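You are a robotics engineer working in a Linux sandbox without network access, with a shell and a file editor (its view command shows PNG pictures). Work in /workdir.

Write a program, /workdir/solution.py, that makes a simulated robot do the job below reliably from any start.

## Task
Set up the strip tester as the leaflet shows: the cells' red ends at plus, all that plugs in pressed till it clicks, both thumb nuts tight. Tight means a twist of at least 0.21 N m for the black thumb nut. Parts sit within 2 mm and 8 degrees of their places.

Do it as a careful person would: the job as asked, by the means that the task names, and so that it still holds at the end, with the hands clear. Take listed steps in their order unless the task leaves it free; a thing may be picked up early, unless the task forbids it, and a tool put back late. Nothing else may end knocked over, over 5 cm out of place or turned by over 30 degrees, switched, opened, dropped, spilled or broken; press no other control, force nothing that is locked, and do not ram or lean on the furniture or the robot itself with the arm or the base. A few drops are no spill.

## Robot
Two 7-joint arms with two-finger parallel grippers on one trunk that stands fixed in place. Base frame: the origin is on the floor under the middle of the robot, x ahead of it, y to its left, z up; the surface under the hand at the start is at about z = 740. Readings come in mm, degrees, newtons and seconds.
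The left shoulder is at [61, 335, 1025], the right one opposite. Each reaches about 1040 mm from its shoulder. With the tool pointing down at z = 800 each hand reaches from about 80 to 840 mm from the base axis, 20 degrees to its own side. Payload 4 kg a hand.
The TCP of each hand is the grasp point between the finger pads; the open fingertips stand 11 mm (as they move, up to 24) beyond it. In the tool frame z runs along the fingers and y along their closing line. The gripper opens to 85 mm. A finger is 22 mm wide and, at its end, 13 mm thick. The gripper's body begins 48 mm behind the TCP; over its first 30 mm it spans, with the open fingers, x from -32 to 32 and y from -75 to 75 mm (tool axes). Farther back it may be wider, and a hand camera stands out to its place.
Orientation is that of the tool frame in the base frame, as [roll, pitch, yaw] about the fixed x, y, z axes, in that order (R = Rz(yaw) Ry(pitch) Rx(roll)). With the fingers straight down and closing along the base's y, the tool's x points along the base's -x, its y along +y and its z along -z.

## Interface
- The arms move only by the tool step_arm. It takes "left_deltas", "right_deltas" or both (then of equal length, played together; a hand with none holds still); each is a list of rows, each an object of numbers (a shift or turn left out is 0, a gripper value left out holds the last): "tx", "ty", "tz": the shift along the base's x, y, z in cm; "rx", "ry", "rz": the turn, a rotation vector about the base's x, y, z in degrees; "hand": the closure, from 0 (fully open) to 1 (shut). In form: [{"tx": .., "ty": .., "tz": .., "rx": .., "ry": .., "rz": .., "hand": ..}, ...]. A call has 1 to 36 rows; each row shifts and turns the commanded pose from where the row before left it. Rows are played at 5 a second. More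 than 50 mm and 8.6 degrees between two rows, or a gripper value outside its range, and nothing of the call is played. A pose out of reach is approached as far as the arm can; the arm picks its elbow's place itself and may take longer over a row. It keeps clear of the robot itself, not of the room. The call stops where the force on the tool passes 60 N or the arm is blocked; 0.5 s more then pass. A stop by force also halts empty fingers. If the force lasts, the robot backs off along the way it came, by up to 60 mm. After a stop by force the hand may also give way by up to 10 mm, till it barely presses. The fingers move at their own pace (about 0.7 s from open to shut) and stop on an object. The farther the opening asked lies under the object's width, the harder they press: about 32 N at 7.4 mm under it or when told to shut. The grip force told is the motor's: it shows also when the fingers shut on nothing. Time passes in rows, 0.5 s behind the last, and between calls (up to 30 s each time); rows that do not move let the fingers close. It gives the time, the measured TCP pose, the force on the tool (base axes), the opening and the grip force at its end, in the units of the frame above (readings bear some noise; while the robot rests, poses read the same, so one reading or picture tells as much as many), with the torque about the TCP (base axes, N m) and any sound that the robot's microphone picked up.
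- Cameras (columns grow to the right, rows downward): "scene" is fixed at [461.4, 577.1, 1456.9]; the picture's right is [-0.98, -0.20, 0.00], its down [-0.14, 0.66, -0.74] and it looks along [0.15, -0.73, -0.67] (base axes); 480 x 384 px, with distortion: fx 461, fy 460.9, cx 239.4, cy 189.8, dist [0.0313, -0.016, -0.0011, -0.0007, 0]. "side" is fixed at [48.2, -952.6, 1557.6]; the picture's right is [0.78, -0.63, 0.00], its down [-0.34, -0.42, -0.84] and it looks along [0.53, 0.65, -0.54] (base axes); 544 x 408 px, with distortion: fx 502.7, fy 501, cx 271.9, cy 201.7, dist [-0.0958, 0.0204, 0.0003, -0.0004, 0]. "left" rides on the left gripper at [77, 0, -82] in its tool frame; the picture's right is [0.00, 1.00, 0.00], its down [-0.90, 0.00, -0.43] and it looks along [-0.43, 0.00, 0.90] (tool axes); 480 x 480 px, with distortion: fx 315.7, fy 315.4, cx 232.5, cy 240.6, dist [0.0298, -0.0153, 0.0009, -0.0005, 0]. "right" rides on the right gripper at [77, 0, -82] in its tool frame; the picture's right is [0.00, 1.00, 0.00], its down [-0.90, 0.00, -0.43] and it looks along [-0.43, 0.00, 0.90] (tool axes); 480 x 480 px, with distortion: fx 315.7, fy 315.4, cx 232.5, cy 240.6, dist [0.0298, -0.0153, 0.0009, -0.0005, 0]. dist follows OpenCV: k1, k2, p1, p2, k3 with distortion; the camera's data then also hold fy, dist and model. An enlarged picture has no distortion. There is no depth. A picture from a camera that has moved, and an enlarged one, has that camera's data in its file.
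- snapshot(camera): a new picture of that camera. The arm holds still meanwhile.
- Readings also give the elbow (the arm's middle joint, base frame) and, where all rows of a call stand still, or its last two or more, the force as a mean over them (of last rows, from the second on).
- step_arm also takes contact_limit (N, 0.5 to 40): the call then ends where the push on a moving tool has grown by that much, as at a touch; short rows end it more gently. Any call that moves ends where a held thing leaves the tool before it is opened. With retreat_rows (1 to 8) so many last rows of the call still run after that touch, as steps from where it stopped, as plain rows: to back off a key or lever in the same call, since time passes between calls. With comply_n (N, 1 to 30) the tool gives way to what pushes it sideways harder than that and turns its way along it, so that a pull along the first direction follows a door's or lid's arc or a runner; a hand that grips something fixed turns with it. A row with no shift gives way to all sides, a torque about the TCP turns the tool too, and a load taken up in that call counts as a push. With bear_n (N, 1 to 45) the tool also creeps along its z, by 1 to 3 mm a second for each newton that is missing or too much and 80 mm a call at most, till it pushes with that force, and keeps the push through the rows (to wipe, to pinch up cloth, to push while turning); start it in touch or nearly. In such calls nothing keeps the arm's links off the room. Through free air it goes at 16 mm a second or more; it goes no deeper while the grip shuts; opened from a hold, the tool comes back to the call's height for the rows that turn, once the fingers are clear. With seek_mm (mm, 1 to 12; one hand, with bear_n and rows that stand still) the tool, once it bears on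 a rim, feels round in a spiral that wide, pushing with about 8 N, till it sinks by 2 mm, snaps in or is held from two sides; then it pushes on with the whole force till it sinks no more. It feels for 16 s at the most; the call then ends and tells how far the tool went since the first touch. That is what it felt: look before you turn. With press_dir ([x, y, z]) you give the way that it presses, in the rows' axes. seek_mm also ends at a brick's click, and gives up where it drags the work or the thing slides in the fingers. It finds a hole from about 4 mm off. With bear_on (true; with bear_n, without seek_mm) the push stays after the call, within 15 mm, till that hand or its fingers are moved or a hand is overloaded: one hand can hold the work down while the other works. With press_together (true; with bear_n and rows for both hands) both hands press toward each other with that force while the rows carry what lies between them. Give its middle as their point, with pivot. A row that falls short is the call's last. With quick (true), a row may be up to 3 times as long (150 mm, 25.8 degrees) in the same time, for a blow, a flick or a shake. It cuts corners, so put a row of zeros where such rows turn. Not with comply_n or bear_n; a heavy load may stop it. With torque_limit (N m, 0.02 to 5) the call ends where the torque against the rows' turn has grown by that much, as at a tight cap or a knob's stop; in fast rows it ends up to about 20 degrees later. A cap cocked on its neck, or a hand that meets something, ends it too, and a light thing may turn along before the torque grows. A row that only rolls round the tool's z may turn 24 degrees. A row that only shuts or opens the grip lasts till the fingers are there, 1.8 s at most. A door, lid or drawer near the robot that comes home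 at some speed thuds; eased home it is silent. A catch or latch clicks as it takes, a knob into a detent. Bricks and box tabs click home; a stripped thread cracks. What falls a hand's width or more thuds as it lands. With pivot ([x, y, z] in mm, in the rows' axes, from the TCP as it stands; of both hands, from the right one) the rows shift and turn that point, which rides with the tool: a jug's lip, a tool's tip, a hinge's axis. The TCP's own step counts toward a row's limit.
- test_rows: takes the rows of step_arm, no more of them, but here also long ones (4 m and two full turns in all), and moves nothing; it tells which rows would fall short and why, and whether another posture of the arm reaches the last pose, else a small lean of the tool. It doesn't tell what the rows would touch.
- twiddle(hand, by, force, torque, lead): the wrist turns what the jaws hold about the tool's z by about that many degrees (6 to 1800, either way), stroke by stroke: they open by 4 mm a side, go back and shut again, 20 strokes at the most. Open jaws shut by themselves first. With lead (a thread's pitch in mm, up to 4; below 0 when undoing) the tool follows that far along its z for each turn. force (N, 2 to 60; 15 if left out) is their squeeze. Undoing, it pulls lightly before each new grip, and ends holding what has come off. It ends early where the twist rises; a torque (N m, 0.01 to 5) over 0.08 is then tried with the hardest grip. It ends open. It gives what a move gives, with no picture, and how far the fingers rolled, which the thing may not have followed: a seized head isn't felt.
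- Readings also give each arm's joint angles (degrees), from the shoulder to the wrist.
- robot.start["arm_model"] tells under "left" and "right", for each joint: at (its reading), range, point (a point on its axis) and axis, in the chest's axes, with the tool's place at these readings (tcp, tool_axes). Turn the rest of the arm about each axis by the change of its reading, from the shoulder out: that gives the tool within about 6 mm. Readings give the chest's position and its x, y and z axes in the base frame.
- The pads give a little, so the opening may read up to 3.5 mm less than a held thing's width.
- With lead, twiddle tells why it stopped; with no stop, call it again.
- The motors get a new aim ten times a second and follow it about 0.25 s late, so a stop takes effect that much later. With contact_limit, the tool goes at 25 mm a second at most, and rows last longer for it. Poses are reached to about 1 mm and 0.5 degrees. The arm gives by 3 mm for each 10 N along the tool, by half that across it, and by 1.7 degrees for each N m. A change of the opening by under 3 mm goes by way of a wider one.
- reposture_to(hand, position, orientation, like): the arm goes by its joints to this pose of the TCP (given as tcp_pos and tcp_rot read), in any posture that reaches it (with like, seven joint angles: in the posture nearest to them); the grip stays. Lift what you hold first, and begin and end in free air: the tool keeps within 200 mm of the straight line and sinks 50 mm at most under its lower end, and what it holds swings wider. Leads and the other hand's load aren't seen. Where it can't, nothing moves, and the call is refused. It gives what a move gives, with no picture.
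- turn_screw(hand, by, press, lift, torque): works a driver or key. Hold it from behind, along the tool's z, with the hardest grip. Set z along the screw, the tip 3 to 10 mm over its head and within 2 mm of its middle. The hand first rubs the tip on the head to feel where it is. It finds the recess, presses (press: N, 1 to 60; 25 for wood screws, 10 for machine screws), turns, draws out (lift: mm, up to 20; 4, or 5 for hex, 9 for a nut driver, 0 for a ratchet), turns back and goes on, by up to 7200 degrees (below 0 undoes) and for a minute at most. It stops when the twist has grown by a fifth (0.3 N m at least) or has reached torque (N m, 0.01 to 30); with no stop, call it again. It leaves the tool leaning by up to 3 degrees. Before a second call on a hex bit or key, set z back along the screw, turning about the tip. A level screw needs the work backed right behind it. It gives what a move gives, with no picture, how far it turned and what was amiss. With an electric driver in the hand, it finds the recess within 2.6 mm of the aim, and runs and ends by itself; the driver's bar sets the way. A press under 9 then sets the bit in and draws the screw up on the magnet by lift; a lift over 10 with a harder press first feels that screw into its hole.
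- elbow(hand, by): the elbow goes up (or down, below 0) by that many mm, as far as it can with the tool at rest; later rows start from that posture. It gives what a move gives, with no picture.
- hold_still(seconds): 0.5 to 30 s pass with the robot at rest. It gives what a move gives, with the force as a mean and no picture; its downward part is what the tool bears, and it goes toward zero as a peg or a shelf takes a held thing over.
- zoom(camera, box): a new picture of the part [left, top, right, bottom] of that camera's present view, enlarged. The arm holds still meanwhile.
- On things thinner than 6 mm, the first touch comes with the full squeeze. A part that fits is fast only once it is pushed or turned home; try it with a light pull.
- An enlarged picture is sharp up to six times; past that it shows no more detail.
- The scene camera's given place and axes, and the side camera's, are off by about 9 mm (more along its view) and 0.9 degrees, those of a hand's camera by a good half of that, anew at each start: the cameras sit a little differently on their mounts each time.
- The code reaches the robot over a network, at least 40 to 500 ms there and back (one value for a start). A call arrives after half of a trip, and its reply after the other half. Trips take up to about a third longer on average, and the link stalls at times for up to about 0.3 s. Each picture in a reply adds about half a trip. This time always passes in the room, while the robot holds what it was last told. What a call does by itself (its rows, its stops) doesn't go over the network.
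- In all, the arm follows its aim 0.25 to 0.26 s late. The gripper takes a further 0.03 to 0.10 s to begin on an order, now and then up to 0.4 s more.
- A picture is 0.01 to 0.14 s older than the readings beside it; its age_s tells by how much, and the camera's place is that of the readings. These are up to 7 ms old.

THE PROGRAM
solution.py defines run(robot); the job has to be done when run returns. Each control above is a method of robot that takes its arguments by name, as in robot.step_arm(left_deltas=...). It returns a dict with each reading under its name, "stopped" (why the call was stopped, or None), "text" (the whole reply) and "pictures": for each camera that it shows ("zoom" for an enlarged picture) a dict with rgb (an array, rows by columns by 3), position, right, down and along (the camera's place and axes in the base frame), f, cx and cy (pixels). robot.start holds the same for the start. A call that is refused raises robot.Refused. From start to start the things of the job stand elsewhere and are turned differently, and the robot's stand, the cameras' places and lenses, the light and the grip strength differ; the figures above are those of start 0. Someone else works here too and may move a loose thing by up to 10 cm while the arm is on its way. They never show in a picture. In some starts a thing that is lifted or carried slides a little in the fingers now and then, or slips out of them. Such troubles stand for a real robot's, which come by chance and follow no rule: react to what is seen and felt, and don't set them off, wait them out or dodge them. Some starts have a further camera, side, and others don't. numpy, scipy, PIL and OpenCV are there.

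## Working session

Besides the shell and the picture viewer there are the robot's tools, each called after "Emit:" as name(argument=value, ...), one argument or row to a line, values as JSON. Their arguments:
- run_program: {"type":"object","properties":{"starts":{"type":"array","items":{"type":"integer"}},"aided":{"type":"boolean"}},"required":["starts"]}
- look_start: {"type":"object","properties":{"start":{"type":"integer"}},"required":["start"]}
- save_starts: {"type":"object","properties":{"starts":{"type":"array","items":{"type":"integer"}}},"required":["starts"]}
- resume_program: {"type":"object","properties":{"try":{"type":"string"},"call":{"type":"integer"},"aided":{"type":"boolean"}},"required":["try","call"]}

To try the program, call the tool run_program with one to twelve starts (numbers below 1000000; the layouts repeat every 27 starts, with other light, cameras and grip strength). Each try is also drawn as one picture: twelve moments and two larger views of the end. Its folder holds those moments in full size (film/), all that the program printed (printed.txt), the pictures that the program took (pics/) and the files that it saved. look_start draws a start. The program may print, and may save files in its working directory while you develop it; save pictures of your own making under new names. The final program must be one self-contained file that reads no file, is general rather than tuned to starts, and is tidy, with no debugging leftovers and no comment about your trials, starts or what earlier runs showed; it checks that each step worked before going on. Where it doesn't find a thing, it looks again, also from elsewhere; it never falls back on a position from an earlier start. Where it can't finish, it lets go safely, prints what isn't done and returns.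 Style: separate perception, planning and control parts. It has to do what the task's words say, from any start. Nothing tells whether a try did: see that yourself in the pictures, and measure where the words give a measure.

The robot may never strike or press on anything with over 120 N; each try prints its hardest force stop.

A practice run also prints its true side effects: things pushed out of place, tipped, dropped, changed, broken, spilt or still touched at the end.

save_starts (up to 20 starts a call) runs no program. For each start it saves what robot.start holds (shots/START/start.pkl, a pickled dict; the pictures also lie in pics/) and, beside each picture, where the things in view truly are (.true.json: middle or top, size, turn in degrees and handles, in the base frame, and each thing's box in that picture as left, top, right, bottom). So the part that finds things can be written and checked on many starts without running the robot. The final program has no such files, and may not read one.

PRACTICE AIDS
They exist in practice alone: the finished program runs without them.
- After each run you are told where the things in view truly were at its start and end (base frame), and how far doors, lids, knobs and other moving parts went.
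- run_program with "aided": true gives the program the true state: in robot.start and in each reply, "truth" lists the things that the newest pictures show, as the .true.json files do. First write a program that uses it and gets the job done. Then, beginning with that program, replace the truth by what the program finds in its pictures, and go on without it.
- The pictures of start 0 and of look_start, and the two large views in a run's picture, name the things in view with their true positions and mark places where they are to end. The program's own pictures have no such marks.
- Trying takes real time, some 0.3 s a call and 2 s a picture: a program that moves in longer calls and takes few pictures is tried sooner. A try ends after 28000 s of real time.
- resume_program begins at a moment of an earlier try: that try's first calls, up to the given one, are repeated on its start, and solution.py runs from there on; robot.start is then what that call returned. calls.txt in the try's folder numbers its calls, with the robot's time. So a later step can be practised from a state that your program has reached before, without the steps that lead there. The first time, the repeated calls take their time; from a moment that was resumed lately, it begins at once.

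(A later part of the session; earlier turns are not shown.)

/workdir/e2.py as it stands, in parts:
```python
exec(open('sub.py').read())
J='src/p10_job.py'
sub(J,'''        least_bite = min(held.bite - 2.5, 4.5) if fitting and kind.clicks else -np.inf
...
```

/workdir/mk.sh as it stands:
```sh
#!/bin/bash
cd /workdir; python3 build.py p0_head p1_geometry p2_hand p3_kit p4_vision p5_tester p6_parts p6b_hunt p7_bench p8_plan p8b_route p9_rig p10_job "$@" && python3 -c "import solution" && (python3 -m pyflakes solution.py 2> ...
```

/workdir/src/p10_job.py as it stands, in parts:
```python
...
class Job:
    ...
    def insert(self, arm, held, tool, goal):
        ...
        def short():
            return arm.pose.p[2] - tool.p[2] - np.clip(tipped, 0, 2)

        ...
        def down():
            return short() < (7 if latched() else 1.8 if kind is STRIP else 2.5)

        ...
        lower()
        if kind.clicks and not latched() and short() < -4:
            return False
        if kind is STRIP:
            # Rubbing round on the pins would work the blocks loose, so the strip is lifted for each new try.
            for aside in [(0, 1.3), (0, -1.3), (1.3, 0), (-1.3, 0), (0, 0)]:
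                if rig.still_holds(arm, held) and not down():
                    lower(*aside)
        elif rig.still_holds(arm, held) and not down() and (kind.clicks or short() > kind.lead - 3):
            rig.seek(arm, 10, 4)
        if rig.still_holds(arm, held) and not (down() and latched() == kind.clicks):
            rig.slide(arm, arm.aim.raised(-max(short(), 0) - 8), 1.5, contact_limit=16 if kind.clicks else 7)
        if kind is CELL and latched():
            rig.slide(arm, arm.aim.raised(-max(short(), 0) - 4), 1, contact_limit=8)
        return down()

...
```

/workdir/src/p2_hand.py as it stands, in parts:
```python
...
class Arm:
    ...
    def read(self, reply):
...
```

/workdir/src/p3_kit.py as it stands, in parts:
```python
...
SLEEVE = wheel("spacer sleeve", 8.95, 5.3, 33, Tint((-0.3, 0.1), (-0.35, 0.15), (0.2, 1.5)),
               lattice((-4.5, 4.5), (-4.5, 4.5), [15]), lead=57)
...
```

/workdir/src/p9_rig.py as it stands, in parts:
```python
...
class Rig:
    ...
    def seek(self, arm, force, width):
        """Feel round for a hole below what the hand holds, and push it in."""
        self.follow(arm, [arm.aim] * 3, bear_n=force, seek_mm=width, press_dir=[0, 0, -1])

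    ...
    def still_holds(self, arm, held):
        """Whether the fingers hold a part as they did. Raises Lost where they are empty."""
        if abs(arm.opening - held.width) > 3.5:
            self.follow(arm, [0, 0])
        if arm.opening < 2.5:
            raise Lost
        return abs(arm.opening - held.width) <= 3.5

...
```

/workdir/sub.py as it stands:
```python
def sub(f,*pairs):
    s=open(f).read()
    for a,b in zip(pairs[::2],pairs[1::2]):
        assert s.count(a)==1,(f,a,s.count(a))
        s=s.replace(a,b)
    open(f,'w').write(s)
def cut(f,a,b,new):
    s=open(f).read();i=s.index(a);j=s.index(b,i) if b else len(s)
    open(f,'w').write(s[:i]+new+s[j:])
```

```bash
cd /workdir && cat > e1.py <<'EOF'
exec(open('sub.py').read())
sub('src/p10_job.py',
'''        elif rig.still_holds(arm, held) and not down() and (kind.clicks or short() > kind.lead - 3):
            rig.seek(arm, 10, 4)
''',
'''        else:
            # A sleeve can catch twice: on the top of its post, and where the thread ends.
            for _ in range(1 + (kind is SLEEVE)):
                if rig.still_holds(arm, held) and not down() and (kind.clicks or short() > 5):
                    rig.seek(arm, 10, 4)
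''')
EOF
python3 e1.py; ./mk.sh x_debug; cat src/p8b_route.py; cat src/x_debug.py
```

```text
def open_places(bench):
    """For each step of the leaflet, the kinds and poses of the places that are still empty."""
    places = [[(kind, bench.tester.pose @ pose) for kind, pose in step] for step in LEAFLET]
    return [[(kind, pose) for kind, pose in step if not any(part.kind is kind and part.sits_at(pose, 9, 9) for part in bench.fitted)]
            for step in places]


def next_places(bench):
    """The kind to fit next by the leaflet, and the places that are open to it.

    The row of blocks grows outward from one slot, so that no block has to go between two others.
    The strip goes midway between the end stops, which have some play.
    """
    step = next(filter(None, open_places(bench)))
    kind = step[0][0]
    places = [pose for other, pose in step if other is kind]
    if kind is BLOCK:
        places = ([pose for pose in places if any(np.linalg.norm(part.pose.p - pose.p) < 25 for part in bench.fitted)]
                  or [min(places, key=lambda pose: abs(pose.p[1]))])
    if kind is STRIP:
        middle = np.mean([part.pose.p for part in bench.fitted if part.kind is STOP], axis=0)
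        places = [Pose([*middle[:2], pose.p[2]], pose.R) for pose in places]
    return kind, places


def way_out(tool):
    """The direction, as nearly straight up as can be, in which open fingers come off a part."""
    return unit(UP - tool.R[2, 1] * tool.R[:, 1])


def roomy_opening(relief, tool, width):
    """The opening that leaves the fingers most room on both sides, toward the part and toward its neighbours."""
    width = round(width)
    return min((width + extra for extra in (6, 9, 13, 18)), key=lambda opening: 8 / (opening - width)
               + relief.crowding(tool[None], *hand_points(opening, width))[0])


def bulk(openings, held=None):
    """Sparse points in the tool's frame on the hand, at these openings, and on what it holds; and their pads."""
    points, pads = hand_points(4 * int(max(openings) / 4 + 1), 4 * int(min(openings) / 4))
    keep = (pads > 0) & (np.arange(len(pads)) % 2 == 0) | (np.arange(len(pads)) % 5 == 0)
    cargo = held.pose.apply(held.kind.shape.points[::4]) if held else np.zeros((0, 3))
    return np.vstack([points[keep], cargo]), np.r_[pads[keep], np.zeros(len(cargo))]


def route(relief, arm, goal, points, pads):
    """Rows of poses that take the hand and its load through free air to a goal, slowly where room is short."""
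    def cost(legs):
        poses = Pose.stack([pose for leg in legs for pose in in_rows(leg, 16)])
        tight = np.clip(relief.shortfall(poses, points) / 20, 0, 2)
        flipping = np.clip(5 - arm.posture(poses)[3].min(), 0, 12)
        return (0.1 * len(tight) + 0.5 * tight.sum() + np.minimum(arm.strain(poses), 8).max() + flipping
                + relief.crowding(poses[tight > 0], points, pads + 5).sum())

    top = max(arm.aim.p[2], goal.p[2])
    detours = [[Pose([end.p[0] - pull, end.p[1], top + lift], end.R) for end in (arm.aim, goal)]
               for lift in (0, 20, 45, 80, 140) for pull in (0, 50, 110, 180)]
    rows = []
    for leg in min((arm.legs([*corners, goal]) for corners in [[], *detours]), key=cost):
        if max(leg[0].gap(leg[-1])) > 0.5 or not rows:
            tight = relief.shortfall(Pose.stack(leg), points) > 0
            for k in range(len(leg) - 1):
                rows += in_rows(leg[k:k + 2], 16, 4.2) if tight[k:k + 2].any() else in_rows(leg[k:k + 2])
            rows.append(leg[-1])
    return rows


def hover(relief, arm, tool, points):
    """A pose in free air from which the camera sees what lies between the fingers at a tool pose."""
    pose = arm.drawn_in(tool.shifted(25 * UP - 60 * tool.R[:, 2]))
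    return arm.drawn_in(pose.raised(np.clip(relief.shortfall(pose, points, 10), 0, 40)))


@functools.lru_cache(maxsize=None)
def attitudes(step, leans):
    """Tool orientations all round, step degrees apart: upright, and leaning by so much to all sides."""
    leans = [(0, 0)] + [(lean * np.cos(a), lean * np.sin(a)) for lean in leans for a in np.arange(12) * np.pi / 6]
    return np.array([tool_axes(yaw, lean) for yaw in range(-180, 180, step) for lean in leans])


def vantages(arm, target, sight, distance):
    """Tool poses from which the camera sees a target at a distance, with costs for strain and for missing a line of sight."""
    R = attitudes(20, (12, 24, 36))
    lines = R @ [-0.26, 0, 0.966]
    poses = Pose(target - distance * lines - R @ CAMERA_MOUNT.p, R)
    return poses, arm.strain(poses) + (angle_between(lines, sight) / 15) ** 2 + np.abs(arm.posture(poses)[2] - arm.joints[6]) / 120


def vantage(relief, arm, target, sight, distance):
    """The best free pose for looking at a target along a line of sight, and its cost."""
    poses, costs = vantages(arm, target, sight, distance)
    costs = costs + np.where(relief.shortfall(poses, bulk([FULL_OPENING])[0]) > -5, np.inf, 0)
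    return poses[costs.argmin()], costs.min()


def survey_stations(arm, tester):
    """Tool poses for two rows of views, three each, that cover the arm's half of the table from well above it."""
    def station(x, y, yaw, lean):
        R = tool_axes(arm.side * yaw, (lean, 0))
        return Pose(tester.apply([x, arm.side * y, 306]) - R @ CAMERA_MOUNT.p, R)

    return [station(-250, y, 25, 0) for y in (270, 160, 50)], [station(10, y, 165, 20) for y in (50, 160, 270)]


def tester_station(arm, tester):
    """The tool pose for a close view of the tester."""
    for lean in range(0, 40, 4):
        R = tool_axes(arm.side * 90, (lean, 0))
        pose = Pose(tester.apply([0, -10, 0]) - R @ (CAMERA_MOUNT.p + [-72, 0, 229]), R)
        if arm.strain(pose) < 1:
            break
    return pose


def scout_stations(arm, tester):
    """Two tool poses side by side, clear of the leaflets, that show the leaflets and what lies at their feet."""
    poses, costs = vantages(arm, tester.apply([150, arm.side * 270, 0]), [0.5, 0, -0.87], 420)
    beside = poses.shifted(50 * poses.R[:, :, 1])
    safe = (poses.p[:, 2] > TABLE + 210) & (np.maximum(poses.p[:, 0], beside.p[:, 0]) < tester.p[0] + 20)
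    best = np.where(safe, costs + arm.strain(beside), np.inf).argmin()
    return poses[best], beside[best]


def holding_stance(relief, arm, held, goal, fitting):
    """The cost and tool pose for bringing a part, as it is held, to a goal."""
    costs, tools = stances(arm, held.kind, goal, Grasps(held.pose.inverse()[None], [held.width], [0]), relief, fitting)
    return costs[0], tools[0]


def best_seat(bench, arm, held):
    """The pose on its holder to which a part is best brought as it is held, or None."""
    relief = Relief(bench)
    return min(seat_poses(bench, held), key=lambda seat: holding_stance(relief, arm, held, seat, False)[0], default=None)


def tips_at(height, lean, opening):
    """A tool pose, leaning by so many degrees, whose fingertips come down to a height over the origin."""
    R, side = tool_axes(0, (lean, 0)), PAD_HALF_WIDTH if lean >= 0 else -PAD_HALF_WIDTH
    return Pose([-side * (1 - abs(lean) / 45), 0, height] - R @ [side, 0, fingertip(opening)], R)


def ring(pose, step):
    """A pose turned clockwise about its own z, step by step, all the way round."""
    return Pose.stack([pose @ Pose(R=about_z(-angle)) for angle in range(0, 360, step)])


def pressing_stance(relief, arms, part):
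    """The arm and tool pose with which shut fingertips best rest on top of a fitted part, or (None, None)."""
    top, options = Pose([*part.centre[:2], part.corners[:, 2].max()]), []
    for arm, lean in itertools.product(arms, range(-40, 41, 10)):
        tools = ring(top, 15) @ tips_at(0, lean, 0)
        costs = arm.strain(tools.raised(15)) + relief.crowding(tools, *hand_points(0)) + (lean / 25) ** 2
        options.append((costs.min(), arm, tools[costs.argmin()]))
    cost, arm, tool = min(options, key=lambda option: option[0])
    return (arm, tool) if cost < BLOCKED else (None, None)


def nut_stroke(relief, arms, nut, busy):
    """The arm and the tool poses of the best clockwise stroke about a thumb nut's axis, or (None, None)."""
    options = []
    points, pads = hand_points(38, 28)
    for arm, lean in itertools.product(arms, (0, -12, 12, -22, 22, -32, 32, -42, 42)):
        tools = ring(nut, STROKE_STEP) @ tips_at(-4.5, lean, 28)
        costs = arm.strain(tools) + relief.crowding(tools, points[::3], pads[::3] + 2)
        for first, count in itertools.product(range(len(costs)), range(4, 32)):
            index = (first + np.arange(count)) % len(costs)
            cost = costs[index].max() + 0.3 * costs[index].mean() + 40 / count + abs(lean) / 60 + 0.3 * (arm is not busy)
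            options.append((cost, arm, tools, index))
    cost, arm, tools, index = min(options, key=lambda option: option[0])
    return (arm, [tools[k] for k in index]) if cost < BLOCKED else (None, None)
import resource,pickle,time,traceback,sys
np.set_printoptions(suppress=True,precision=1,linewidth=250,floatmode='fixed')
class D:
    f=None;cap=2100;over=False;t=0.;hunts=[];plans=[];views=[];fits=[];depth=0;job=None;truth=None
def P(*a):
    if D.f: print(f'{D.t:6.1f}'+' '*D.depth,*a,file=D.f,flush=True)
def ps(p): y,l=yaw_and_lean(p.R);return f'{p.p} y{y:.0f} l{l.round().astype(int)}'
def dv(a,b,R=np.eye(3)): return f'{(a.p-b.p)@R}{turn_vector(a.R@b.R.T)@R}'
def desc(x):
    if isinstance(x,Arm):return x.name[0].upper()
    if isinstance(x,Part):return f'<{x.kind.name} {x.centre} t{x.pose.tilt:.0f} h{x.pose.heading:.0f} s{x.score:.2f}>'
    if isinstance(x,Kind):return x.name
    if isinstance(x,Move):return f'<move {x.cost:.1f} {desc(x.arm)} {desc(x.part)} pick {ps(x.pick)} w{x.width:.0f} to {x.goal and x.goal.p} {"fit" if x.fitting else "STAGE"}>'
    if isinstance(x,Pose):return f'{x.p}'
    if isinstance(x,(tuple,)):return ' '.join(map(desc,x))
    if isinstance(x,(list,set,dict)):return f'[{len(x)}]'
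    return str(x)
def trace(cls,name):
    f=getattr(cls,name)
    def g(self,*a,**k):
        P(name.upper(),*map(desc,a));D.depth+=1
        try: r=f(self,*a,**k)
        finally: D.depth-=1
        if r is not None or name=='take':P(name,'->',desc(r))
        return r
    setattr(cls,name,g)
for _n in('survey','search','take','insert','set_down','fit','press','tighten','scan','examine','verify','audit','park'): trace(Job,_n)
_call=Rig.call
def call(self,control,**k):
    r=_call(self,control,**k);D.t=r['t'];D.r=r
    if D.t>D.cap and not D.over: D.over=True;raise Trouble('practice time cap')
    if control!='step_arm':P(control.upper(),[a.joints for a in self.arms if a.name==k.get('hand')],r['stopped'])
    return r
Rig.call=call
_follow=Rig.follow
def follow(self,arm,poses,opening=None,**k):
    n=len(self.sounds);last=([arm.aim]+[p for p in poses if isinstance(p,Pose)])[-1];r=_follow(self,arm,poses,opening,**k)
    st=(r or '').replace("the force on the tool changed by as much as was asked; the commanded pose now lies on the row's line, as far along as the tool got",'TOUCH')[:110]
    P('.',sys._getframe(1).f_code.co_name,desc(arm),len(poses),ps(arm.pose),'e',arm.pose.p-last.p,f'{arm.pose.gap(last)[1]:.1f}','F',arm.force,'T',(100*arm.torque).round().astype(int),f'w{arm.opening:.1f}/{arm.squeeze:.0f} sw{arm.swivel:.0f}',*[','.join(f'{j:.0f}' for j in arm.joints)]*(sys._getframe(1).f_code.co_name in('travel','glide')),*[f'{a}={b}' for a,b in k.items() if a!='press_dir'],'STOP:'*bool(r)+st,*['HEARD:'+s for s in self.sounds[n:]])
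    return r
Rig.follow=follow
_picture=Rig.picture
def picture(self,arm,*a):
    v=_picture(self,arm,*a);v.n=len(D.views)
    D.views.append(dict(jpg=cv2.imencode('.jpg',v.rgb,[cv2.IMWRITE_JPEG_QUALITY,96,cv2.IMWRITE_JPEG_SAMPLING_FACTOR,cv2.IMWRITE_JPEG_SAMPLING_FACTOR_444])[1],told=(v.told.p,v.told.R),f=v.focal[0],c=v.centre,arm=arm.name,reading=(arm.pose.p,arm.pose.R),w=arm.opening,t=D.t,by=sys._getframe(1).f_code.co_name));return v
Rig.picture=picture
_refit=refit
def refit(part,views,blockers,spread,reaches,axes=np.eye(3)):
    r=_refit(part,views,blockers,spread,reaches,axes);by=sys._getframe(1).f_code.co_name
    if by!='settle':
        P('~',by,part.kind.name,f'v{views[0].n}',f's{r.score:.2f} c{colour_fit(r,views):.2f}',f'{(r.centre-part.centre)@axes}{turn_vector(r.pose.R@part.pose.R.T)@axes}')
        D.fits.append(dict(v=[v.n for v in views],kind=part.kind.name,a=(part.pose.p,part.pose.R),b=(r.pose.p,r.pose.R),s=r.score,by=by,step=sys._getframe(2).f_code.co_name))
    return r
_sih=seen_in_hand
def seen_in_hand(held,view):
    r=_sih(held,view);a,b=view.tool@held.pose,view.tool@r.pose;kind=held.kind
    P('~ inhand',kind.name,f'v{view.n} s{r.score:.2f}',f'{r.centre-held.centre}{turn_vector(r.pose.R@held.pose.R.T)}')
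    D.fits.append(dict(v=[view.n],kind=kind.name,a=(a.p,a.R),b=(b.p,b.R),s=r.score,by='inhand',step='bring'));return r
def snap(b): return dict(T=(b.tester.pose.p,b.tester.pose.R),clutter=cv2.imencode('.png',b.clutter.astype('u2'))[1],extent=b.extent,**{k:[(p.kind.name,p.pose.p,p.pose.R) for p in getattr(b,k)] for k in('fixtures','loose','fitted')})
_lik=likeliest
def likeliest(kind,views,centre,reach,ground,known,guesses=()):
    t=time.process_time();r=_lik(kind,views,centre,reach,ground,known,guesses);P(f'hunt#{len(D.hunts)} v{views[0].n if views else -1}+{len(views)} r{reach} {time.process_time()-t:.0f}s',*map(desc,r[:3]))
    D.hunts.append(dict(kind=kind.name,v=[v.n for v in views],centre=centre,reach=reach,bench=snap(D.job.bench),guesses=[(g.p,g.R) for g in guesses],found=[(p.pose.p,p.pose.R,p.score) for p in r]));return r
_best=best_move
def best_move(*a):
    t=time.process_time();r=_best(*a);P(f'plan#{len(D.plans)} {time.process_time()-t:.1f}s');D.plans.append(dict(bench=snap(a[0]),kind=a[2][0].kind.name,goals=[(g.p,g.R) for g in a[3]]));return r
_find=find_parts
def find_parts(views,*a):
    t=time.process_time();r=_find(views,*a);P(f'find v{views[0].n}+{len(views)} {time.process_time()-t:.1f}s',*map(desc,r));return r
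_init=Job.__init__
def init(self,robot): _init(self,robot);D.job=self
Job.__init__=init
_do=Job.do
def do(self):
    try:_do(self)
    except Exception as e:
        if not isinstance(e,Trouble):P(traceback.format_exc());print(traceback.format_exc()[-700:])
        raise
Job.do=do
_run=run
def run(robot):
    D.f=open('log.txt','w')
    try: _run(robot)
    except Exception: P(traceback.format_exc());print(traceback.format_exc()[-700:])
    j=D.job;b=j.bench;print('fitted',b and len(b.fitted),'t',D.t,'MB',resource.getrusage(0).ru_maxrss>>10,'cpu',round(time.process_time()))
    pickle.dump(dict(views=D.views,fits=D.fits,hunts=D.hunts,plans=D.plans,arms={a.name:((a.camera.p,a.camera.R),a.camera_offset,a.white) for a in j.arms},bench=b and snap(b)),open('log.pkl','wb'))
```

Emit:
run_program(
  starts=[270,273,274,278,279,281,282,285,288,289,290,291],
)

```text
start 270: the program ran to its end; ended at 1587 s after 601 calls; force stops 0; side effects: none; picture: runs/026_start270/film.png
truly, at the start (base frame, mm): white end stop middle [778.0, 214.0, 756.0], turned 156.0 degrees; spacer sleeve middle [532.0, -312.0, 756.0], turned -16.0 degrees; white end stop middle [782.0, 99.0, 756.0], turned 6.0 degrees; spacer sleeve middle [761.0, -411.0, 756.0], turned -145.0 degrees; sample strip middle [580.0, -132.0, 750.0], turned -176.0 degrees; clear press plate middle [635.0, 50.0, 756.0], turned -90.0 degrees; brown probe block middle [571.0, 96.0, 752.0], turned 136.0 degrees; brown probe block middle [529.0, 0.0, 752.0], turned 50.0 degrees; brown probe block middle [548.0, 45.0, 752.0], turned -94.0 degrees; brown probe block middle [722.0, 116.0, 752.0], turned -39.0 degrees; brown probe block middle [699.0, 205.0, 752.0], turned -53.0 degrees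; brown probe block middle [562.0, -81.0, 752.0], turned 69.0 degrees; black thumb nut middle [743.0, -295.0, 747.0], turned -114.0 degrees; black thumb nut middle [664.0, -395.0, 747.0], turned 160.0 degrees; teal round cell middle [532.0, -234.0, 747.0], turned -21.0 degrees; teal round cell middle [660.0, -255.0, 749.0], turned -39.0 degrees
truly, at the end (base frame, mm): white end stop middle [808.0, -160.0, 790.0], turned -89.0 degrees; spacer sleeve middle [810.0, 14.0, 790.0], turned 13.0 degrees; white end stop middle [808.0, -21.0, 790.0], turned 89.0 degrees; spacer sleeve middle [809.0, -195.0, 790.0], turned -147.0 degrees; sample strip middle [808.0, -91.0, 803.0], turned -90.0 degrees; clear press plate middle [810.0, -90.0, 811.0], turned -90.0 degrees; brown probe block middle [809.0, -59.0, 788.0], turned 89.0 degrees; brown probe block middle [809.0, -122.0, 788.0], turned -91.0 degrees; brown probe block middle [809.0, -80.0, 788.0], turned -90.0 degrees; brown probe block middle [809.0, -143.0, 788.0], turned -90.0 degrees; brown probe block middle [809.0, -38.0, 788.0], turned -90.0 degrees; brown probe block middle [809.0, -101.0, 788.0], turned -92.0 degrees; black thumb nut middle [809.0, -194.0, 822.0], turned -169.0 degrees; black thumb nut middle [809.0, 14.0, 822.0], turned 127.0 degrees; teal round cell middle [731.0, -52.0, 785.0], turned -89.0 degrees; teal round cell middle [731.0, 14.0, 784.0], turned -90.0 degrees
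fitted 20 t 1586.5 MB 370 cpu 348

start 273: the program ran to its end; ended at 993 s after 438 calls; force stops 0; side effects: none; picture: runs/026_start273/film.png
truly, at the start (base frame, mm): white end stop middle [600.0, 193.0, 756.0], turned -113.0 degrees; spacer sleeve middle [734.0, -309.0, 756.0], turned 50.0 degrees; white end stop middle [642.0, 137.0, 756.0], turned 87.0 degrees; spacer sleeve middle [637.0, -259.0, 756.0], turned -72.0 degrees; sample strip middle [482.0, -116.0, 755.0], turned -89.0 degrees; clear press plate middle [485.0, 100.0, 756.0], turned -90.0 degrees; brown probe block middle [668.0, 241.0, 752.0], turned -28.0 degrees; brown probe block middle [370.0, 231.0, 752.0], turned 69.0 degrees; brown probe block middle [362.0, 115.0, 752.0], turned -69.0 degrees; brown probe block middle [411.0, -95.0, 752.0], turned -96.0 degrees; brown probe block middle [426.0, 234.0, 752.0], turned -151.0 degrees; brown probe block middle [400.0, -9.0, 752.0], turned -103.0 degrees; black thumb nut middle [622.0, -304.0, 747.0], turned -170.0 degrees; black thumb nut middle [644.0, -400.0, 747.0], turned -164.0 degrees; teal round cell middle [476.0, -360.0, 747.0], turned -91.0 degrees; teal round cell middle [454.0, -247.0, 751.0], turned -179.0 degrees
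truly, at the end (base frame, mm): white end stop middle [658.0, -109.0, 790.0], turned -90.0 degrees; spacer sleeve middle [659.0, -144.0, 790.0], turned 34.0 degrees; white end stop middle [658.0, 29.0, 790.0], turned 90.0 degrees; spacer sleeve middle [659.0, 64.0, 790.0], turned -70.0 degrees; sample strip middle [658.0, -40.0, 803.0], turned -90.0 degrees; clear press plate middle [659.0, -40.0, 811.0], turned -90.0 degrees; brown probe block middle [659.0, 12.0, 788.0], turned -90.0 degrees; brown probe block middle [659.0, -72.0, 788.0], turned 90.0 degrees; brown probe block middle [659.0, -51.0, 788.0], turned -90.0 degrees; brown probe block middle [659.0, -9.0, 788.0], turned -90.0 degrees; brown probe block middle [659.0, -93.0, 788.0], turned -90.0 degrees; brown probe block middle [659.0, -30.0, 788.0], turned -89.0 degrees; black thumb nut middle [659.0, -144.0, 822.0], turned 171.0 degrees; black thumb nut middle [659.0, 64.0, 822.0], turned 176.0 degrees; teal round cell middle [581.0, -2.0, 784.0], turned -89.0 degrees; teal round cell middle [581.0, 64.0, 784.0], turned -90.0 degrees
fitted 20 t 993.0 MB 372 cpu 220

start 274: the program ran to its end; ended at 1019 s after 407 calls; force stops 0; side effects: none; picture: runs/026_start274/film.png
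truly, at the start (base frame, mm): white end stop middle [418.0, 40.0, 756.0], turned 139.0 degrees; spacer sleeve middle [633.0, -254.0, 756.0], turned 92.0 degrees; white end stop middle [673.0, 264.0, 756.0], turned -53.0 degrees; spacer sleeve middle [538.0, -51.0, 756.0], turned -69.0 degrees; sample strip middle [483.0, -61.0, 755.0], turned -90.0 degrees; clear press plate middle [485.0, 150.0, 756.0], turned -90.0 degrees; brown probe block middle [410.0, 247.0, 752.0], turned -56.0 degrees; brown probe block middle [544.0, 234.0, 752.0], turned -67.0 degrees; brown probe block middle [600.0, 284.0, 752.0], turned -51.0 degrees; brown probe block middle [421.0, 109.0, 752.0], turned 148.0 degrees; brown probe block middle [372.0, 112.0, 752.0], turned -90.0 degrees; brown probe block middle [603.0, 197.0, 752.0], turned 55.0 degrees; black thumb nut middle [692.0, -217.0, 747.0], turned 4.0 degrees; black thumb nut middle [781.0, -233.0, 747.0], turned 176.0 degrees; teal round cell middle [389.0, -194.0, 747.0], turned 138.0 degrees; teal round cell middle [620.0, -185.0, 747.0], turned 103.0 degrees
truly, at the end (base frame, mm): white end stop middle [660.0, 79.0, 790.0], turned 90.0 degrees; spacer sleeve middle [659.0, -95.0, 790.0], turned 62.0 degrees; white end stop middle [658.0, -60.0, 790.0], turned -90.0 degrees; spacer sleeve middle [659.0, 113.0, 790.0], turned -145.0 degrees; sample strip middle [659.0, 9.0, 803.0], turned -90.0 degrees; clear press plate middle [659.0, 11.0, 811.0], turned -90.0 degrees; brown probe block middle [659.0, -22.0, 788.0], turned -90.0 degrees; brown probe block middle [659.0, -43.0, 788.0], turned -90.0 degrees; brown probe block middle [659.0, 20.0, 788.0], turned -90.0 degrees; brown probe block middle [659.0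, 41.0, 788.0], turned 90.0 degrees; brown probe block middle [659.0, 62.0, 788.0], turned -90.0 degrees; brown probe block middle [659.0, -1.0, 788.0], turned 90.0 degrees; black thumb nut middle [659.0, -94.0, 822.0], turned -1.0 degrees; black thumb nut middle [659.0, 114.0, 822.0], turned 137.0 degrees; teal round cell middle [581.0, 114.0, 784.0], turned -90.0 degrees; teal round cell middle [581.0, 48.0, 784.0], turned -90.0 degrees
fitted 20 t 1019.0 MB 380 cpu 199

start 278: the program ran to its end; ended at 1195 s after 458 calls; force stops 0; side effects: none; picture: runs/026_start278/film.png
truly, at the start (base frame, mm): white end stop middle [605.0, 230.0, 756.0], turned 51.0 degrees; spacer sleeve middle [676.0, -413.0, 756.0], turned 172.0 degrees; white end stop middle [684.0, 163.0, 756.0], turned 11.0 degrees; spacer sleeve middle [639.0, -244.0, 756.0], turned 81.0 degrees; sample strip middle [535.0, -107.0, 755.0], turned -92.0 degrees; clear press plate middle [535.0, 100.0, 756.0], turned -90.0 degrees; brown probe block middle [454.0, 248.0, 752.0], turned -86.0 degrees; brown probe block middle [786.0, 251.0, 752.0], turned -52.0 degrees; brown probe block middle [465.0, -33.0, 752.0], turned 169.0 degrees; brown probe block middle [474.0, 154.0, 752.0], turned 72.0 degrees; brown probe block middle [421.0, 34.0, 752.0], turned 118.0 degrees; brown probe block middle [444.0, -325.0, 752.0], turned -120.0 degrees; black thumb nut middle [764.0, -253.0, 747.0], turned -7.0 degrees; black thumb nut middle [678.0, -346.0, 747.0], turned -45.0 degrees; teal round cell middle [500.0, -255.0, 751.0], turned -90.0 degrees; teal round cell middle [598.0, -271.0, 747.0], turned -82.0 degrees
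truly, at the end (base frame, mm): white end stop middle [709.0, 29.0, 790.0], turned 90.0 degrees; spacer sleeve middle [709.0, -144.0, 790.0], turned 154.0 degrees; white end stop middle [709.0, -110.0, 790.0], turned -90.0 degrees; spacer sleeve middle [709.0, 64.0, 790.0], turned 98.0 degrees; sample strip middle [709.0, -41.0, 803.0], turned -90.0 degrees; clear press plate middle [710.0, -40.0, 811.0], turned -90.0 degrees; brown probe block middle [709.0, 12.0, 788.0], turned -90.0 degrees; brown probe block middle [709.0, -93.0, 788.0], turned -90.0 degrees; brown probe block middle [709.0, -30.0, 788.0], turned 90.0 degrees; brown probe block middle [709.0, -72.0, 788.0], turned 90.0 degrees; brown probe block middle [709.0, -51.0, 788.0], turned 91.0 degrees; brown probe block middle [709.0, -9.0, 788.0], turned 90.0 degrees; black thumb nut middle [709.0, 64.0, 822.0], turned -31.0 degrees; black thumb nut middle [709.0, -144.0, 822.0], turned -52.0 degrees; teal round cell middle [631.0, 64.0, 784.0], turned -90.0 degrees; teal round cell middle [631.0, -2.0, 784.0], turned -90.0 degrees
fitted 20 t 1194.4 MB 340 cpu 227

start 279: the program ran to its end; ended at 1259 s after 472 calls; force stops 0; side effects: none; picture: runs/026_start279/film.png
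truly, at the start (base frame, mm): white end stop middle [421.0, 149.0, 756.0], turned 145.0 degrees; spacer sleeve middle [598.0, -134.0, 756.0], turned 83.0 degrees; white end stop middle [636.0, 361.0, 756.0], turned 155.0 degrees; spacer sleeve middle [600.0, -198.0, 756.0], turned -159.0 degrees; sample strip middle [461.0, -66.0, 752.0], turned 30.0 degrees; clear press plate middle [485.0, 200.0, 756.0], turned -90.0 degrees; brown probe block middle [706.0, 223.0, 752.0], turned -100.0 degrees; brown probe block middle [425.0, 303.0, 752.0], turned -17.0 degrees; brown probe block middle [399.0, 250.0, 752.0], turned -102.0 degrees; brown probe block middle [348.0, 55.0, 752.0], turned 1.0 degrees; brown probe block middle [409.0, 92.0, 752.0], turned 71.0 degrees; brown probe block middle [536.0, 138.0, 752.0], turned -17.0 degrees; black thumb nut middle [733.0, -133.0, 747.0], turned 57.0 degrees; black thumb nut middle [605.0, -244.0, 747.0], turned 0.0 degrees; teal round cell middle [450.0, -155.0, 751.0], turned -90.0 degrees; teal round cell middle [665.0, -167.0, 747.0], turned 7.0 degrees
truly, at the end (base frame, mm): white end stop middle [660.0, 130.0, 790.0], turned 90.0 degrees; spacer sleeve middle [659.0, -44.0, 790.0], turned 96.0 degrees; white end stop middle [660.0, -9.0, 790.0], turned -91.0 degrees; spacer sleeve middle [659.0, 164.0, 790.0], turned -164.0 degrees; sample strip middle [660.0, 61.0, 803.0], turned -90.0 degrees; clear press plate middle [660.0, 59.0, 811.0], turned -90.0 degrees; brown probe block middle [659.0, 70.0, 788.0], turned 90.0 degrees; brown probe block middle [659.0, 50.0, 788.0], turned -90.0 degrees; brown probe block middle [659.0, 91.0, 788.0], turned -90.0 degrees; brown probe block middle [659.0, 29.0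, 788.0], turned 90.0 degrees; brown probe block middle [659.0, 7.0, 788.0], turned 90.0 degrees; brown probe block middle [659.0, 112.0, 788.0], turned -90.0 degrees; black thumb nut middle [659.0, 164.0, 822.0], turned 5.0 degrees; black thumb nut middle [659.0, -44.0, 822.0], turned -22.0 degrees; teal round cell middle [581.0, 164.0, 784.0], turned -90.0 degrees; teal round cell middle [581.0, 98.0, 784.0], turned -90.0 degrees
fitted 20 t 1258.5 MB 371 cpu 266

start 281: the program ran to its end; ended at 1625 s after 596 calls; force stops 0; side effects: none; picture: runs/026_start281/film.png
truly, at the start (base frame, mm): white end stop middle [712.0, 131.0, 756.0], turned -176.0 degrees; spacer sleeve middle [485.0, -198.0, 756.0], turned -76.0 degrees; white end stop middle [945.0, 148.0, 756.0], turned -44.0 degrees; spacer sleeve middle [797.0, -286.0, 756.0], turned 57.0 degrees; sample strip middle [564.0, -131.0, 753.0], turned -5.0 degrees; clear press plate middle [585.0, 61.0, 756.0], turned -91.0 degrees; brown probe block middle [492.0, 135.0, 752.0], turned 122.0 degrees; brown probe block middle [499.0, -54.0, 752.0], turned -59.0 degrees; brown probe block middle [635.0, 11.0, 752.0], turned -179.0 degrees; brown probe block middle [523.0, 33.0, 752.0], turned 8.0 degrees; brown probe block middle [631.0, -188.0, 752.0], turned -71.0 degrees; brown probe block middle [462.0, -103.0, 752.0], turned 143.0 degrees; black thumb nut middle [751.0, -331.0, 747.0], turned 85.0 degrees; black thumb nut middle [692.0, -288.0, 747.0], turned 100.0 degrees; teal round cell middle [491.0, -317.0, 747.0], turned -123.0 degrees; teal round cell middle [600.0, -305.0, 751.0], turned -90.0 degrees
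truly, at the end (base frame, mm): white end stop middle [759.0, -159.0, 790.0], turned -90.0 degrees; spacer sleeve middle [759.0, 14.0, 790.0], turned -137.0 degrees; white end stop middle [759.0, -21.0, 790.0], turned 90.0 degrees; spacer sleeve middle [759.0, -193.0, 790.0], turned 72.0 degrees; sample strip middle [760.0, -90.0, 803.0], turned -90.0 degrees; clear press plate middle [759.0, -90.0, 811.0], turned -90.0 degrees; brown probe block middle [759.0, -59.0, 788.0], turned 90.0 degrees; brown probe block middle [759.0, -38.0, 788.0], turned -90.0 degrees; brown probe block middle [759.0, -121.0, 788.0], turned -90.0 degrees; brown probe block middle [759.0, -100.0, 788.0], turned 90.0 degrees; brown probe block middle [759.0, -143.0, 788.0], turned -90.0 degrees; brown probe block middle [759.0, -79.0, 788.0], turned 90.0 degrees; black thumb nut middle [759.0, -194.0, 822.0], turned 62.0 degrees; black thumb nut middle [759.0, 14.0, 822.0], turned 78.0 degrees; teal round cell middle [681.0, -52.0, 784.0], turned -90.0 degrees; teal round cell middle [681.0, 14.0, 784.0], turned -89.0 degrees
fitted 20 t 1624.7 MB 367 cpu 567

start 282: the program ran to its end; ended at 782 s after 342 calls; force stops 0; side effects: none; picture: runs/026_start282/film.png
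truly, at the start (base frame, mm): white end stop middle [638.0, 318.0, 756.0], turned 6.0 degrees; spacer sleeve middle [494.0, -362.0, 756.0], turned -156.0 degrees; white end stop middle [726.0, 234.0, 756.0], turned 35.0 degrees; spacer sleeve middle [535.0, -78.0, 756.0], turned 167.0 degrees; sample strip middle [485.0, -125.0, 755.0], turned -89.0 degrees; clear press plate middle [485.0, 100.0, 756.0], turned -90.0 degrees; brown probe block middle [421.0, 187.0, 752.0], turned -138.0 degrees; brown probe block middle [539.0, 266.0, 752.0], turned 41.0 degrees; brown probe block middle [634.0, 162.0, 752.0], turned 31.0 degrees; brown probe block middle [400.0, 9.0, 752.0], turned -167.0 degrees; brown probe block middle [389.0, 96.0, 752.0], turned 159.0 degrees; brown probe block middle [375.0, -43.0, 752.0], turned 42.0 degrees; black thumb nut middle [556.0, -229.0, 747.0], turned -160.0 degrees; black thumb nut middle [635.0, -323.0, 747.0], turned -93.0 degrees; teal round cell middle [402.0, -209.0, 747.0], turned -70.0 degrees; teal round cell middle [500.0, -255.0, 751.0], turned -90.0 degrees
truly, at the end (base frame, mm): white end stop middle [659.0, -109.0, 790.0], turned -91.0 degrees; spacer sleeve middle [659.0, -145.0, 790.0], turned -179.0 degrees; white end stop middle [659.0, 29.0, 790.0], turned 91.0 degrees; spacer sleeve middle [658.0, 64.0, 790.0], turned 100.0 degrees; sample strip middle [660.0, -39.0, 803.0], turned -90.0 degrees; clear press plate middle [424.0, -29.0, 759.0], turned -91.0 degrees; brown probe block middle [659.0, -72.0, 788.0], turned -90.0 degrees; brown probe block middle [659.0, 12.0, 788.0], turned 90.0 degrees; brown probe block middle [659.0, -93.0, 788.0], turned 90.0 degrees; brown probe block middle [659.0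, -30.0, 788.0], turned -90.0 degrees; brown probe block middle [659.0, -51.0, 788.0], turned 90.0 degrees; brown probe block middle [659.0, -9.0, 788.0], turned 89.0 degrees; black thumb nut middle [556.0, -229.0, 747.0], turned -160.0 degrees; black thumb nut middle [635.0, -323.0, 747.0], turned -93.0 degrees; teal round cell middle [402.0, -209.0, 747.0], turned -70.0 degrees; teal round cell middle [500.0, -255.0, 751.0], turned -90.0 degrees
Stopped: no way to fit the next press plate was found. Not done: press plate (not fitted), thumb nut (not fitted), thumb nut (not fitted), cell (not fitted), cell (not fitted), fuse (not fitted), relay (not fitted), green lamp (not fitted), red lamp (not fitted).
fitted 11 t 781.5 MB 296 cpu 280

start 285: the program ran to its end; ended at 1772 s after 596 calls; force stops 0; side effects: none; picture: runs/026_start285/film.png
truly, at the start (base frame, mm): white end stop middle [782.0, 376.0, 756.0], turned 64.0 degrees; spacer sleeve middle [510.0, 89.0, 756.0], turned -64.0 degrees; white end stop middle [698.0, 347.0, 756.0], turned 158.0 degrees; spacer sleeve middle [512.0, 15.0, 756.0], turned 102.0 degrees; sample strip middle [585.0, 35.0, 755.0], turned -90.0 degrees; clear press plate middle [585.0, 250.0, 756.0], turned -90.0 degrees; brown probe block middle [459.0, 494.0, 752.0], turned -83.0 degrees; brown probe block middle [516.0, 325.0, 752.0], turned 73.0 degrees; brown probe block middle [485.0, 276.0, 752.0], turned 42.0 degrees; brown probe block middle [516.0, 213.0, 752.0], turned -116.0 degrees; brown probe block middle [504.0, 168.0, 752.0], turned -107.0 degrees; brown probe block middle [483.0, -90.0, 752.0], turned 50.0 degrees; black thumb nut middle [671.0, -122.0, 747.0], turned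 -159.0 degrees; black thumb nut middle [734.0, -154.0, 747.0], turned 25.0 degrees; teal round cell middle [575.0, -50.0, 747.0], turned -5.0 degrees; teal round cell middle [600.0, -105.0, 751.0], turned -90.0 degrees
truly, at the end (base frame, mm): white end stop middle [760.0, 41.0, 790.0], turned -90.0 degrees; spacer sleeve middle [759.0, 214.0, 790.0], turned -48.0 degrees; white end stop middle [760.0, 179.0, 790.0], turned 90.0 degrees; spacer sleeve middle [759.0, 6.0, 790.0], turned 117.0 degrees; sample strip middle [759.0, 110.0, 803.0], turned -90.0 degrees; clear press plate middle [759.0, 111.0, 811.0], turned -90.0 degrees; brown probe block middle [759.0, 141.0, 788.0], turned 90.0 degrees; brown probe block middle [759.0, 120.0, 788.0], turned 90.0 degrees; brown probe block middle [759.0, 162.0, 788.0], turned 90.0 degrees; brown probe block middle [759.0, 99.0, 788.0], turned -90.0 degrees; brown probe block middle [759.0, 57.0, 788.0], turned -90.0 degrees; brown probe block middle [759.0, 78.0, 788.0], turned 90.0 degrees; black thumb nut middle [759.0, 214.0, 822.0], turned -169.0 degrees; black thumb nut middle [759.0, 6.0, 822.0], turned 0.0 degrees; teal round cell middle [643.0, 111.0, 747.0], turned -90.0 degrees; teal round cell middle [681.0, 148.0, 785.0], turned -90.0 degrees
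Stopped: the tries led nowhere. Not done: cell (not fitted), fuse (not fitted), relay (not fitted), green lamp (not fitted), red lamp (not fitted).
fitted 15 t 1771.6 MB 254 cpu 582

start 288: the program ran to its end; ended at 2112 s after 630 calls; force stops 0; side effects: none; picture: runs/026_start288/film.png
truly, at the start (base frame, mm): white end stop middle [645.0, 361.0, 756.0], turned -21.0 degrees; spacer sleeve middle [671.0, -155.0, 756.0], turned 179.0 degrees; white end stop middle [688.0, 281.0, 756.0], turned -134.0 degrees; spacer sleeve middle [534.0, 141.0, 756.0], turned 67.0 degrees; sample strip middle [514.0, 15.0, 745.0], turned -88.0 degrees; clear press plate middle [485.0, 250.0, 756.0], turned -90.0 degrees; brown probe block middle [365.0, 226.0, 752.0], turned -105.0 degrees; brown probe block middle [589.0, 345.0, 752.0], turned -102.0 degrees; brown probe block middle [409.0, 270.0, 752.0], turned 106.0 degrees; brown probe block middle [689.0, 423.0, 752.0], turned 133.0 degrees; brown probe block middle [588.0, 457.0, 752.0], turned -101.0 degrees; brown probe block middle [481.0, 400.0, 752.0], turned -66.0 degrees; black thumb nut middle [660.0, -105.0, 747.0], turned -158.0 degrees; black thumb nut middle [752.0, -184.0, 747.0], turned -96.0 degrees; teal round cell middle [381.0, -80.0, 747.0], turned 131.0 degrees; teal round cell middle [501.0, -198.0, 747.0], turned 166.0 degrees
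truly, at the end (base frame, mm): white end stop middle [659.0, 41.0, 790.0], turned -90.0 degrees; spacer sleeve middle [671.0, -155.0, 756.0], turned 179.0 degrees; white end stop middle [659.0, 179.0, 790.0], turned 90.0 degrees; spacer sleeve middle [533.0, 141.0, 757.0], turned 67.0 degrees; sample strip middle [534.0, 198.0, 766.0], turned -69.0 degrees; clear press plate middle [485.0, 250.0, 756.0], turned -90.0 degrees; brown probe block middle [659.0, 120.0, 788.0], turned -90.0 degrees; brown probe block middle [659.0, 141.0, 788.0], turned 90.0 degrees; brown probe block middle [659.0, 99.0, 788.0], turned 90.0 degrees; brown probe block middle [659.0, 57.0, 788.0], turned 90.0 degrees; brown probe block middle [659.0, 162.0, 788.0], turned -90.0 degrees; brown probe block middle [659.0, 78.0, 788.0], turned -90.0 degrees; black thumb nut middle [660.0, -105.0, 747.0], turned -158.0 degrees; black thumb nut middle [752.0, -184.0, 747.0], turned -96.0 degrees; teal round cell middle [381.0, -80.0, 747.0], turned 131.0 degrees; teal round cell middle [501.0, -198.0, 747.0], turned 166.0 degrees
Stopped: the next sample strip was not found. Not done: sample strip (not fitted), spacer sleeve (not fitted), spacer sleeve (not fitted), press plate (not fitted), thumb nut (not fitted), thumb nut (not fitted), cell (not fitted), cell (not fitted), fuse (not fitted), relay (not fitted), green lamp (not fitted), red lamp (not fitted).
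.aim]+[p for p in poses if isinstance(p,Pose)])[-1];r=_follow(self,arm,poses,opening,**k)
                                                                                       ~~~~~~~^^^^^^^^^^^^^^^^^^^^^^^^^^^^
  File "solution.py", line 2045, in follow
    stopped = self.call("step_arm", **{f"{arm.name}_deltas": rows[first:first + 36]}, **options)["stopped"]
              ~~~~~~~~~^^^^^^^^^^^^^^^^^^^^^^^^^^^^^^^^^^^^^^^^^^^^^^^^^^^^^^^^^^^^^^^^^^^^^^^^^
  File "solution.py", line 2625, in call
    if D.t>D.cap and not D.over: D.over=True;raise Trouble('practice time cap')
                                             ^^^^^^^^^^^^^^^^^^^^^^^^^^^^^^^^^^
<run_path>.Trouble: practice time cap

fitted 8 t 2111.6 MB 298 cpu 1343

start 289: the program ran to its end; ended at 1059 s after 457 calls; force stops 0; side effects: none; picture: runs/026_start289/film.png
truly, at the start (base frame, mm): white end stop middle [517.0, 278.0, 756.0], turned 162.0 degrees; spacer sleeve middle [660.0, -84.0, 756.0], turned 107.0 degrees; white end stop middle [770.0, 366.0, 756.0], turned 66.0 degrees; spacer sleeve middle [471.0, -162.0, 756.0], turned 48.0 degrees; sample strip middle [583.0, 13.0, 755.0], turned -123.0 degrees; clear press plate middle [585.0, 250.0, 756.0], turned -90.0 degrees; brown probe block middle [689.0, 299.0, 752.0], turned 172.0 degrees; brown probe block middle [509.0, 197.0, 752.0], turned -62.0 degrees; brown probe block middle [454.0, 197.0, 752.0], turned -98.0 degrees; brown probe block middle [682.0, 351.0, 752.0], turned 96.0 degrees; brown probe block middle [510.0, 133.0, 752.0], turned -62.0 degrees; brown probe block middle [453.0, -42.0, 752.0], turned 168.0 degrees; black thumb nut middle [716.0, -146.0, 747.0], turned -102.0 degrees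; black thumb nut middle [772.0, -155.0, 747.0], turned 26.0 degrees; teal round cell middle [543.0, -158.0, 749.0], turned 80.0 degrees; teal round cell middle [600.0, -105.0, 751.0], turned -90.0 degrees
truly, at the end (base frame, mm): white end stop middle [759.0, 40.0, 790.0], turned -90.0 degrees; spacer sleeve middle [759.0, 214.0, 790.0], turned 121.0 degrees; white end stop middle [758.0, 179.0, 790.0], turned 90.0 degrees; spacer sleeve middle [759.0, 6.0, 790.0], turned 82.0 degrees; sample strip middle [758.0, 110.0, 803.0], turned -90.0 degrees; clear press plate middle [759.0, 110.0, 811.0], turned -90.0 degrees; brown probe block middle [759.0, 163.0, 788.0], turned -90.0 degrees; brown probe block middle [759.0, 120.0, 788.0], turned 90.0 degrees; brown probe block middle [759.0, 141.0, 788.0], turned -90.0 degrees; brown probe block middle [759.0, 57.0, 788.0], turned 89.0 degrees; brown probe block middle [759.0, 79.0, 788.0], turned -90.0 degrees; brown probe block middle [759.0, 100.0, 788.0], turned 89.0 degrees; black thumb nut middle [759.0, 214.0, 822.0], turned -102.0 degrees; black thumb nut middle [759.0, 6.0, 822.0], turned 3.0 degrees; teal round cell middle [681.0, 214.0, 785.0], turned -90.0 degrees; teal round cell middle [681.0, 148.0, 785.0], turned -90.0 degrees
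fitted 20 t 1059.0 MB 385 cpu 212

start 290: the program ran to its end; ended at 1079 s after 479 calls; force stops 0; side effects: none; picture: runs/026_start290/film.png
truly, at the start (base frame, mm): white end stop middle [451.0, 193.0, 756.0], turned 169.0 degrees; spacer sleeve middle [757.0, -242.0, 756.0], turned 16.0 degrees; white end stop middle [762.0, 205.0, 756.0], turned 115.0 degrees; spacer sleeve middle [612.0, -292.0, 756.0], turned 101.0 degrees; sample strip middle [535.0, -68.0, 755.0], turned -86.0 degrees; clear press plate middle [535.0, 150.0, 756.0], turned -90.0 degrees; brown probe block middle [681.0, 316.0, 752.0], turned 178.0 degrees; brown probe block middle [475.0, 276.0, 752.0], turned 122.0 degrees; brown probe block middle [624.0, 202.0, 752.0], turned -22.0 degrees; brown probe block middle [460.0, 125.0, 752.0], turned -104.0 degrees; brown probe block middle [466.0, 30.0, 752.0], turned -24.0 degrees; brown probe block middle [701.0, 231.0, 752.0], turned -106.0 degrees; black thumb nut middle [766.0, -180.0, 747.0], turned 122.0 degrees; black thumb nut middle [654.0, -198.0, 747.0], turned -6.0 degrees; teal round cell middle [464.0, -107.0, 747.0], turned -134.0 degrees; teal round cell middle [542.0, -161.0, 747.0], turned -174.0 degrees
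truly, at the end (base frame, mm): white end stop middle [709.0, 80.0, 790.0], turned 90.0 degrees; spacer sleeve middle [709.0, 113.0, 790.0], turned 42.0 degrees; white end stop middle [709.0, -59.0, 790.0], turned -90.0 degrees; spacer sleeve middle [708.0, -94.0, 790.0], turned 117.0 degrees; sample strip middle [536.0, -64.0, 755.0], turned -90.0 degrees; clear press plate middle [535.0, 150.0, 756.0], turned -90.0 degrees; brown probe block middle [709.0, -43.0, 788.0], turned 90.0 degrees; brown probe block middle [709.0, 63.0, 788.0], turned 89.0 degrees; brown probe block middle [709.0, 42.0, 788.0], turned -90.0 degrees; brown probe block middle [709.0, -22.0, 788.0], turned -90.0 degrees; brown probe block middle [709.0, -1.0, 788.0], turned -90.0 degrees; brown probe block middle [709.0, 20.0, 788.0], turned -90.0 degrees; black thumb nut middle [766.0, -180.0, 747.0], turned 122.0 degrees; black thumb nut middle [654.0, -198.0, 747.0], turned -6.0 degrees; teal round cell middle [464.0, -107.0, 747.0], turned -134.0 degrees; teal round cell middle [542.0, -161.0, 747.0], turned -174.0 degrees
Stopped: the tries led nowhere. Not done: sample strip (not fitted), press plate (not fitted), thumb nut (not fitted), thumb nut (not fitted), cell (not fitted), cell (not fitted), fuse (not fitted), relay (not fitted), green lamp (not fitted), red lamp (not fitted), probe block (not fast), probe block (not fast), probe block (not fast), probe block (not fast), probe block (not fast).
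fitted 10 t 1079.4 MB 291 cpu 336

start 291: the program ran to its end; ended at 1168 s after 478 calls; force stops 0; side effects: none; picture: runs/026_start291/film.png
truly, at the start (base frame, mm): white end stop middle [758.0, 266.0, 756.0], turned -16.0 degrees; spacer sleeve middle [859.0, -230.0, 756.0], turned -88.0 degrees; white end stop middle [696.0, 212.0, 756.0], turned 108.0 degrees; spacer sleeve middle [532.0, -62.0, 756.0], turned -69.0 degrees; sample strip middle [585.0, -65.0, 755.0], turned -90.0 degrees; clear press plate middle [598.0, 136.0, 756.0], turned -85.0 degrees; brown probe block middle [469.0, -66.0, 752.0], turned -151.0 degrees; brown probe block middle [478.0, 76.0, 752.0], turned -89.0 degrees; brown probe block middle [699.0, 350.0, 752.0], turned -64.0 degrees; brown probe block middle [490.0, 249.0, 752.0], turned -83.0 degrees; brown probe block middle [533.0, 298.0, 752.0], turned 180.0 degrees; brown probe block middle [531.0, 79.0, 752.0], turned -110.0 degrees; black thumb nut middle [756.0, -188.0, 747.0], turned 82.0 degrees; black thumb nut middle [816.0, -229.0, 747.0], turned -63.0 degrees; teal round cell middle [519.0, -130.0, 747.0], turned 30.0 degrees; teal round cell middle [600.0, -205.0, 751.0], turned -90.0 degrees
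truly, at the end (base frame, mm): white end stop middle [758.0, -59.0, 790.0], turned -90.0 degrees; white end stop middle [758.0, 79.0, 790.0], turned 89.0 degrees; spacer sleeve middle [759.0, 114.0, 790.0], turned -54.0 degrees; sample strip middle [758.0, 11.0, 803.0], turned -90.0 degrees; clear press plate middle [759.0, 11.0, 811.0], turned -90.0 degrees; brown probe block middle [759.0, 42.0, 788.0], turned -90.0 degrees; brown probe block middle [759.0, -22.0, 788.0], turned -90.0 degrees; brown probe block middle [759.0, -42.0, 788.0], turned -90.0 degrees; brown probe block middle [759.0, 20.0, 788.0], turned -91.0 degrees; brown probe block middle [759.0, 0.0, 788.0], turned -90.0 degrees; brown probe block middle [759.0, 63.0, 788.0], turned -90.0 degrees; black thumb nut middle [759.0, -94.0, 822.0], turned 8.0 degrees; black thumb nut middle [759.0, 114.0, 822.0], turned -52.0 degrees; teal round cell middle [681.0, 48.0, 784.0], turned -91.0 degrees; teal round cell middle [681.0, 114.0, 786.0], turned -90.0 degrees; yellow fuse carrier middle [681.0, -4.0, 788.0], turned -90.0 degrees
fitted 20 t 1167.7 MB 363 cpu 194
```

```bash
cd /workdir && cat ev.sh; ./ev.sh 282 480 800 | cut -c1-220 | head -90
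```

```text
#!/bin/bash
# ev.sh START t0 t1 [pattern]: events only
d=$(ls -d runs/*_start$1 | tail -1)
awk -v a=${2:-0} -v b=${3:-99999} '$1+0>=a && $1+0<=b' $d/log.txt | grep -E "${4:-DROP|STAGE|SEARCH|hunt|VERIFY|verify|PRESS|False|None|left the tool|Trace|Error|pop|thud}" | sed -E 's/ +/ /g; s/\[ /[/g; s/\.[0-9]( |\])/\1/g; s/probe |spacer |sample |press |thumb |end //g' | cut -c1-${5:-170}
 594 insert -> False
 620 hunt#2 v75+4 r35 27s
 620 examine -> False
 620 SEARCH plate [425 -25 766]
 659 hunt#3 v79+4 r160 36s <plate [423 -28 757] t8 h89 s0.69>
 699 hunt#4 v83+4 r12 18s <plate [423 -28 758] t173 h89 s0.68>
 699 hunt#5 v79+4 r160 12s
 699 VERIFY <stop [658 29 790] t0 h90 s1.00>
 740 ~ verify stop v87 s0.98 c1.00 [-0 -0 -0][-0 -0 0]
 740 verify -> True
 740 VERIFY <stop [658 -108 790] t0 h-90 s1.00>
 743 PARK R None True
 748 REPOSTURE_TO [array([-29.8, 7.4, -7.0, 101.8, 1.2, 70.9, 132])] None
 761 ~ verify stop v91 s0.99 c1.00 [0 -0 -0][-0 -0 -1]
 761 verify -> True
 761 VERIFY <strip [658 -39 802] t0 h-90 s1.00>
 773 ~ verify strip v95 s0.90 c1.00 [0 0 0][-0 1 0]
 773 verify -> True
```

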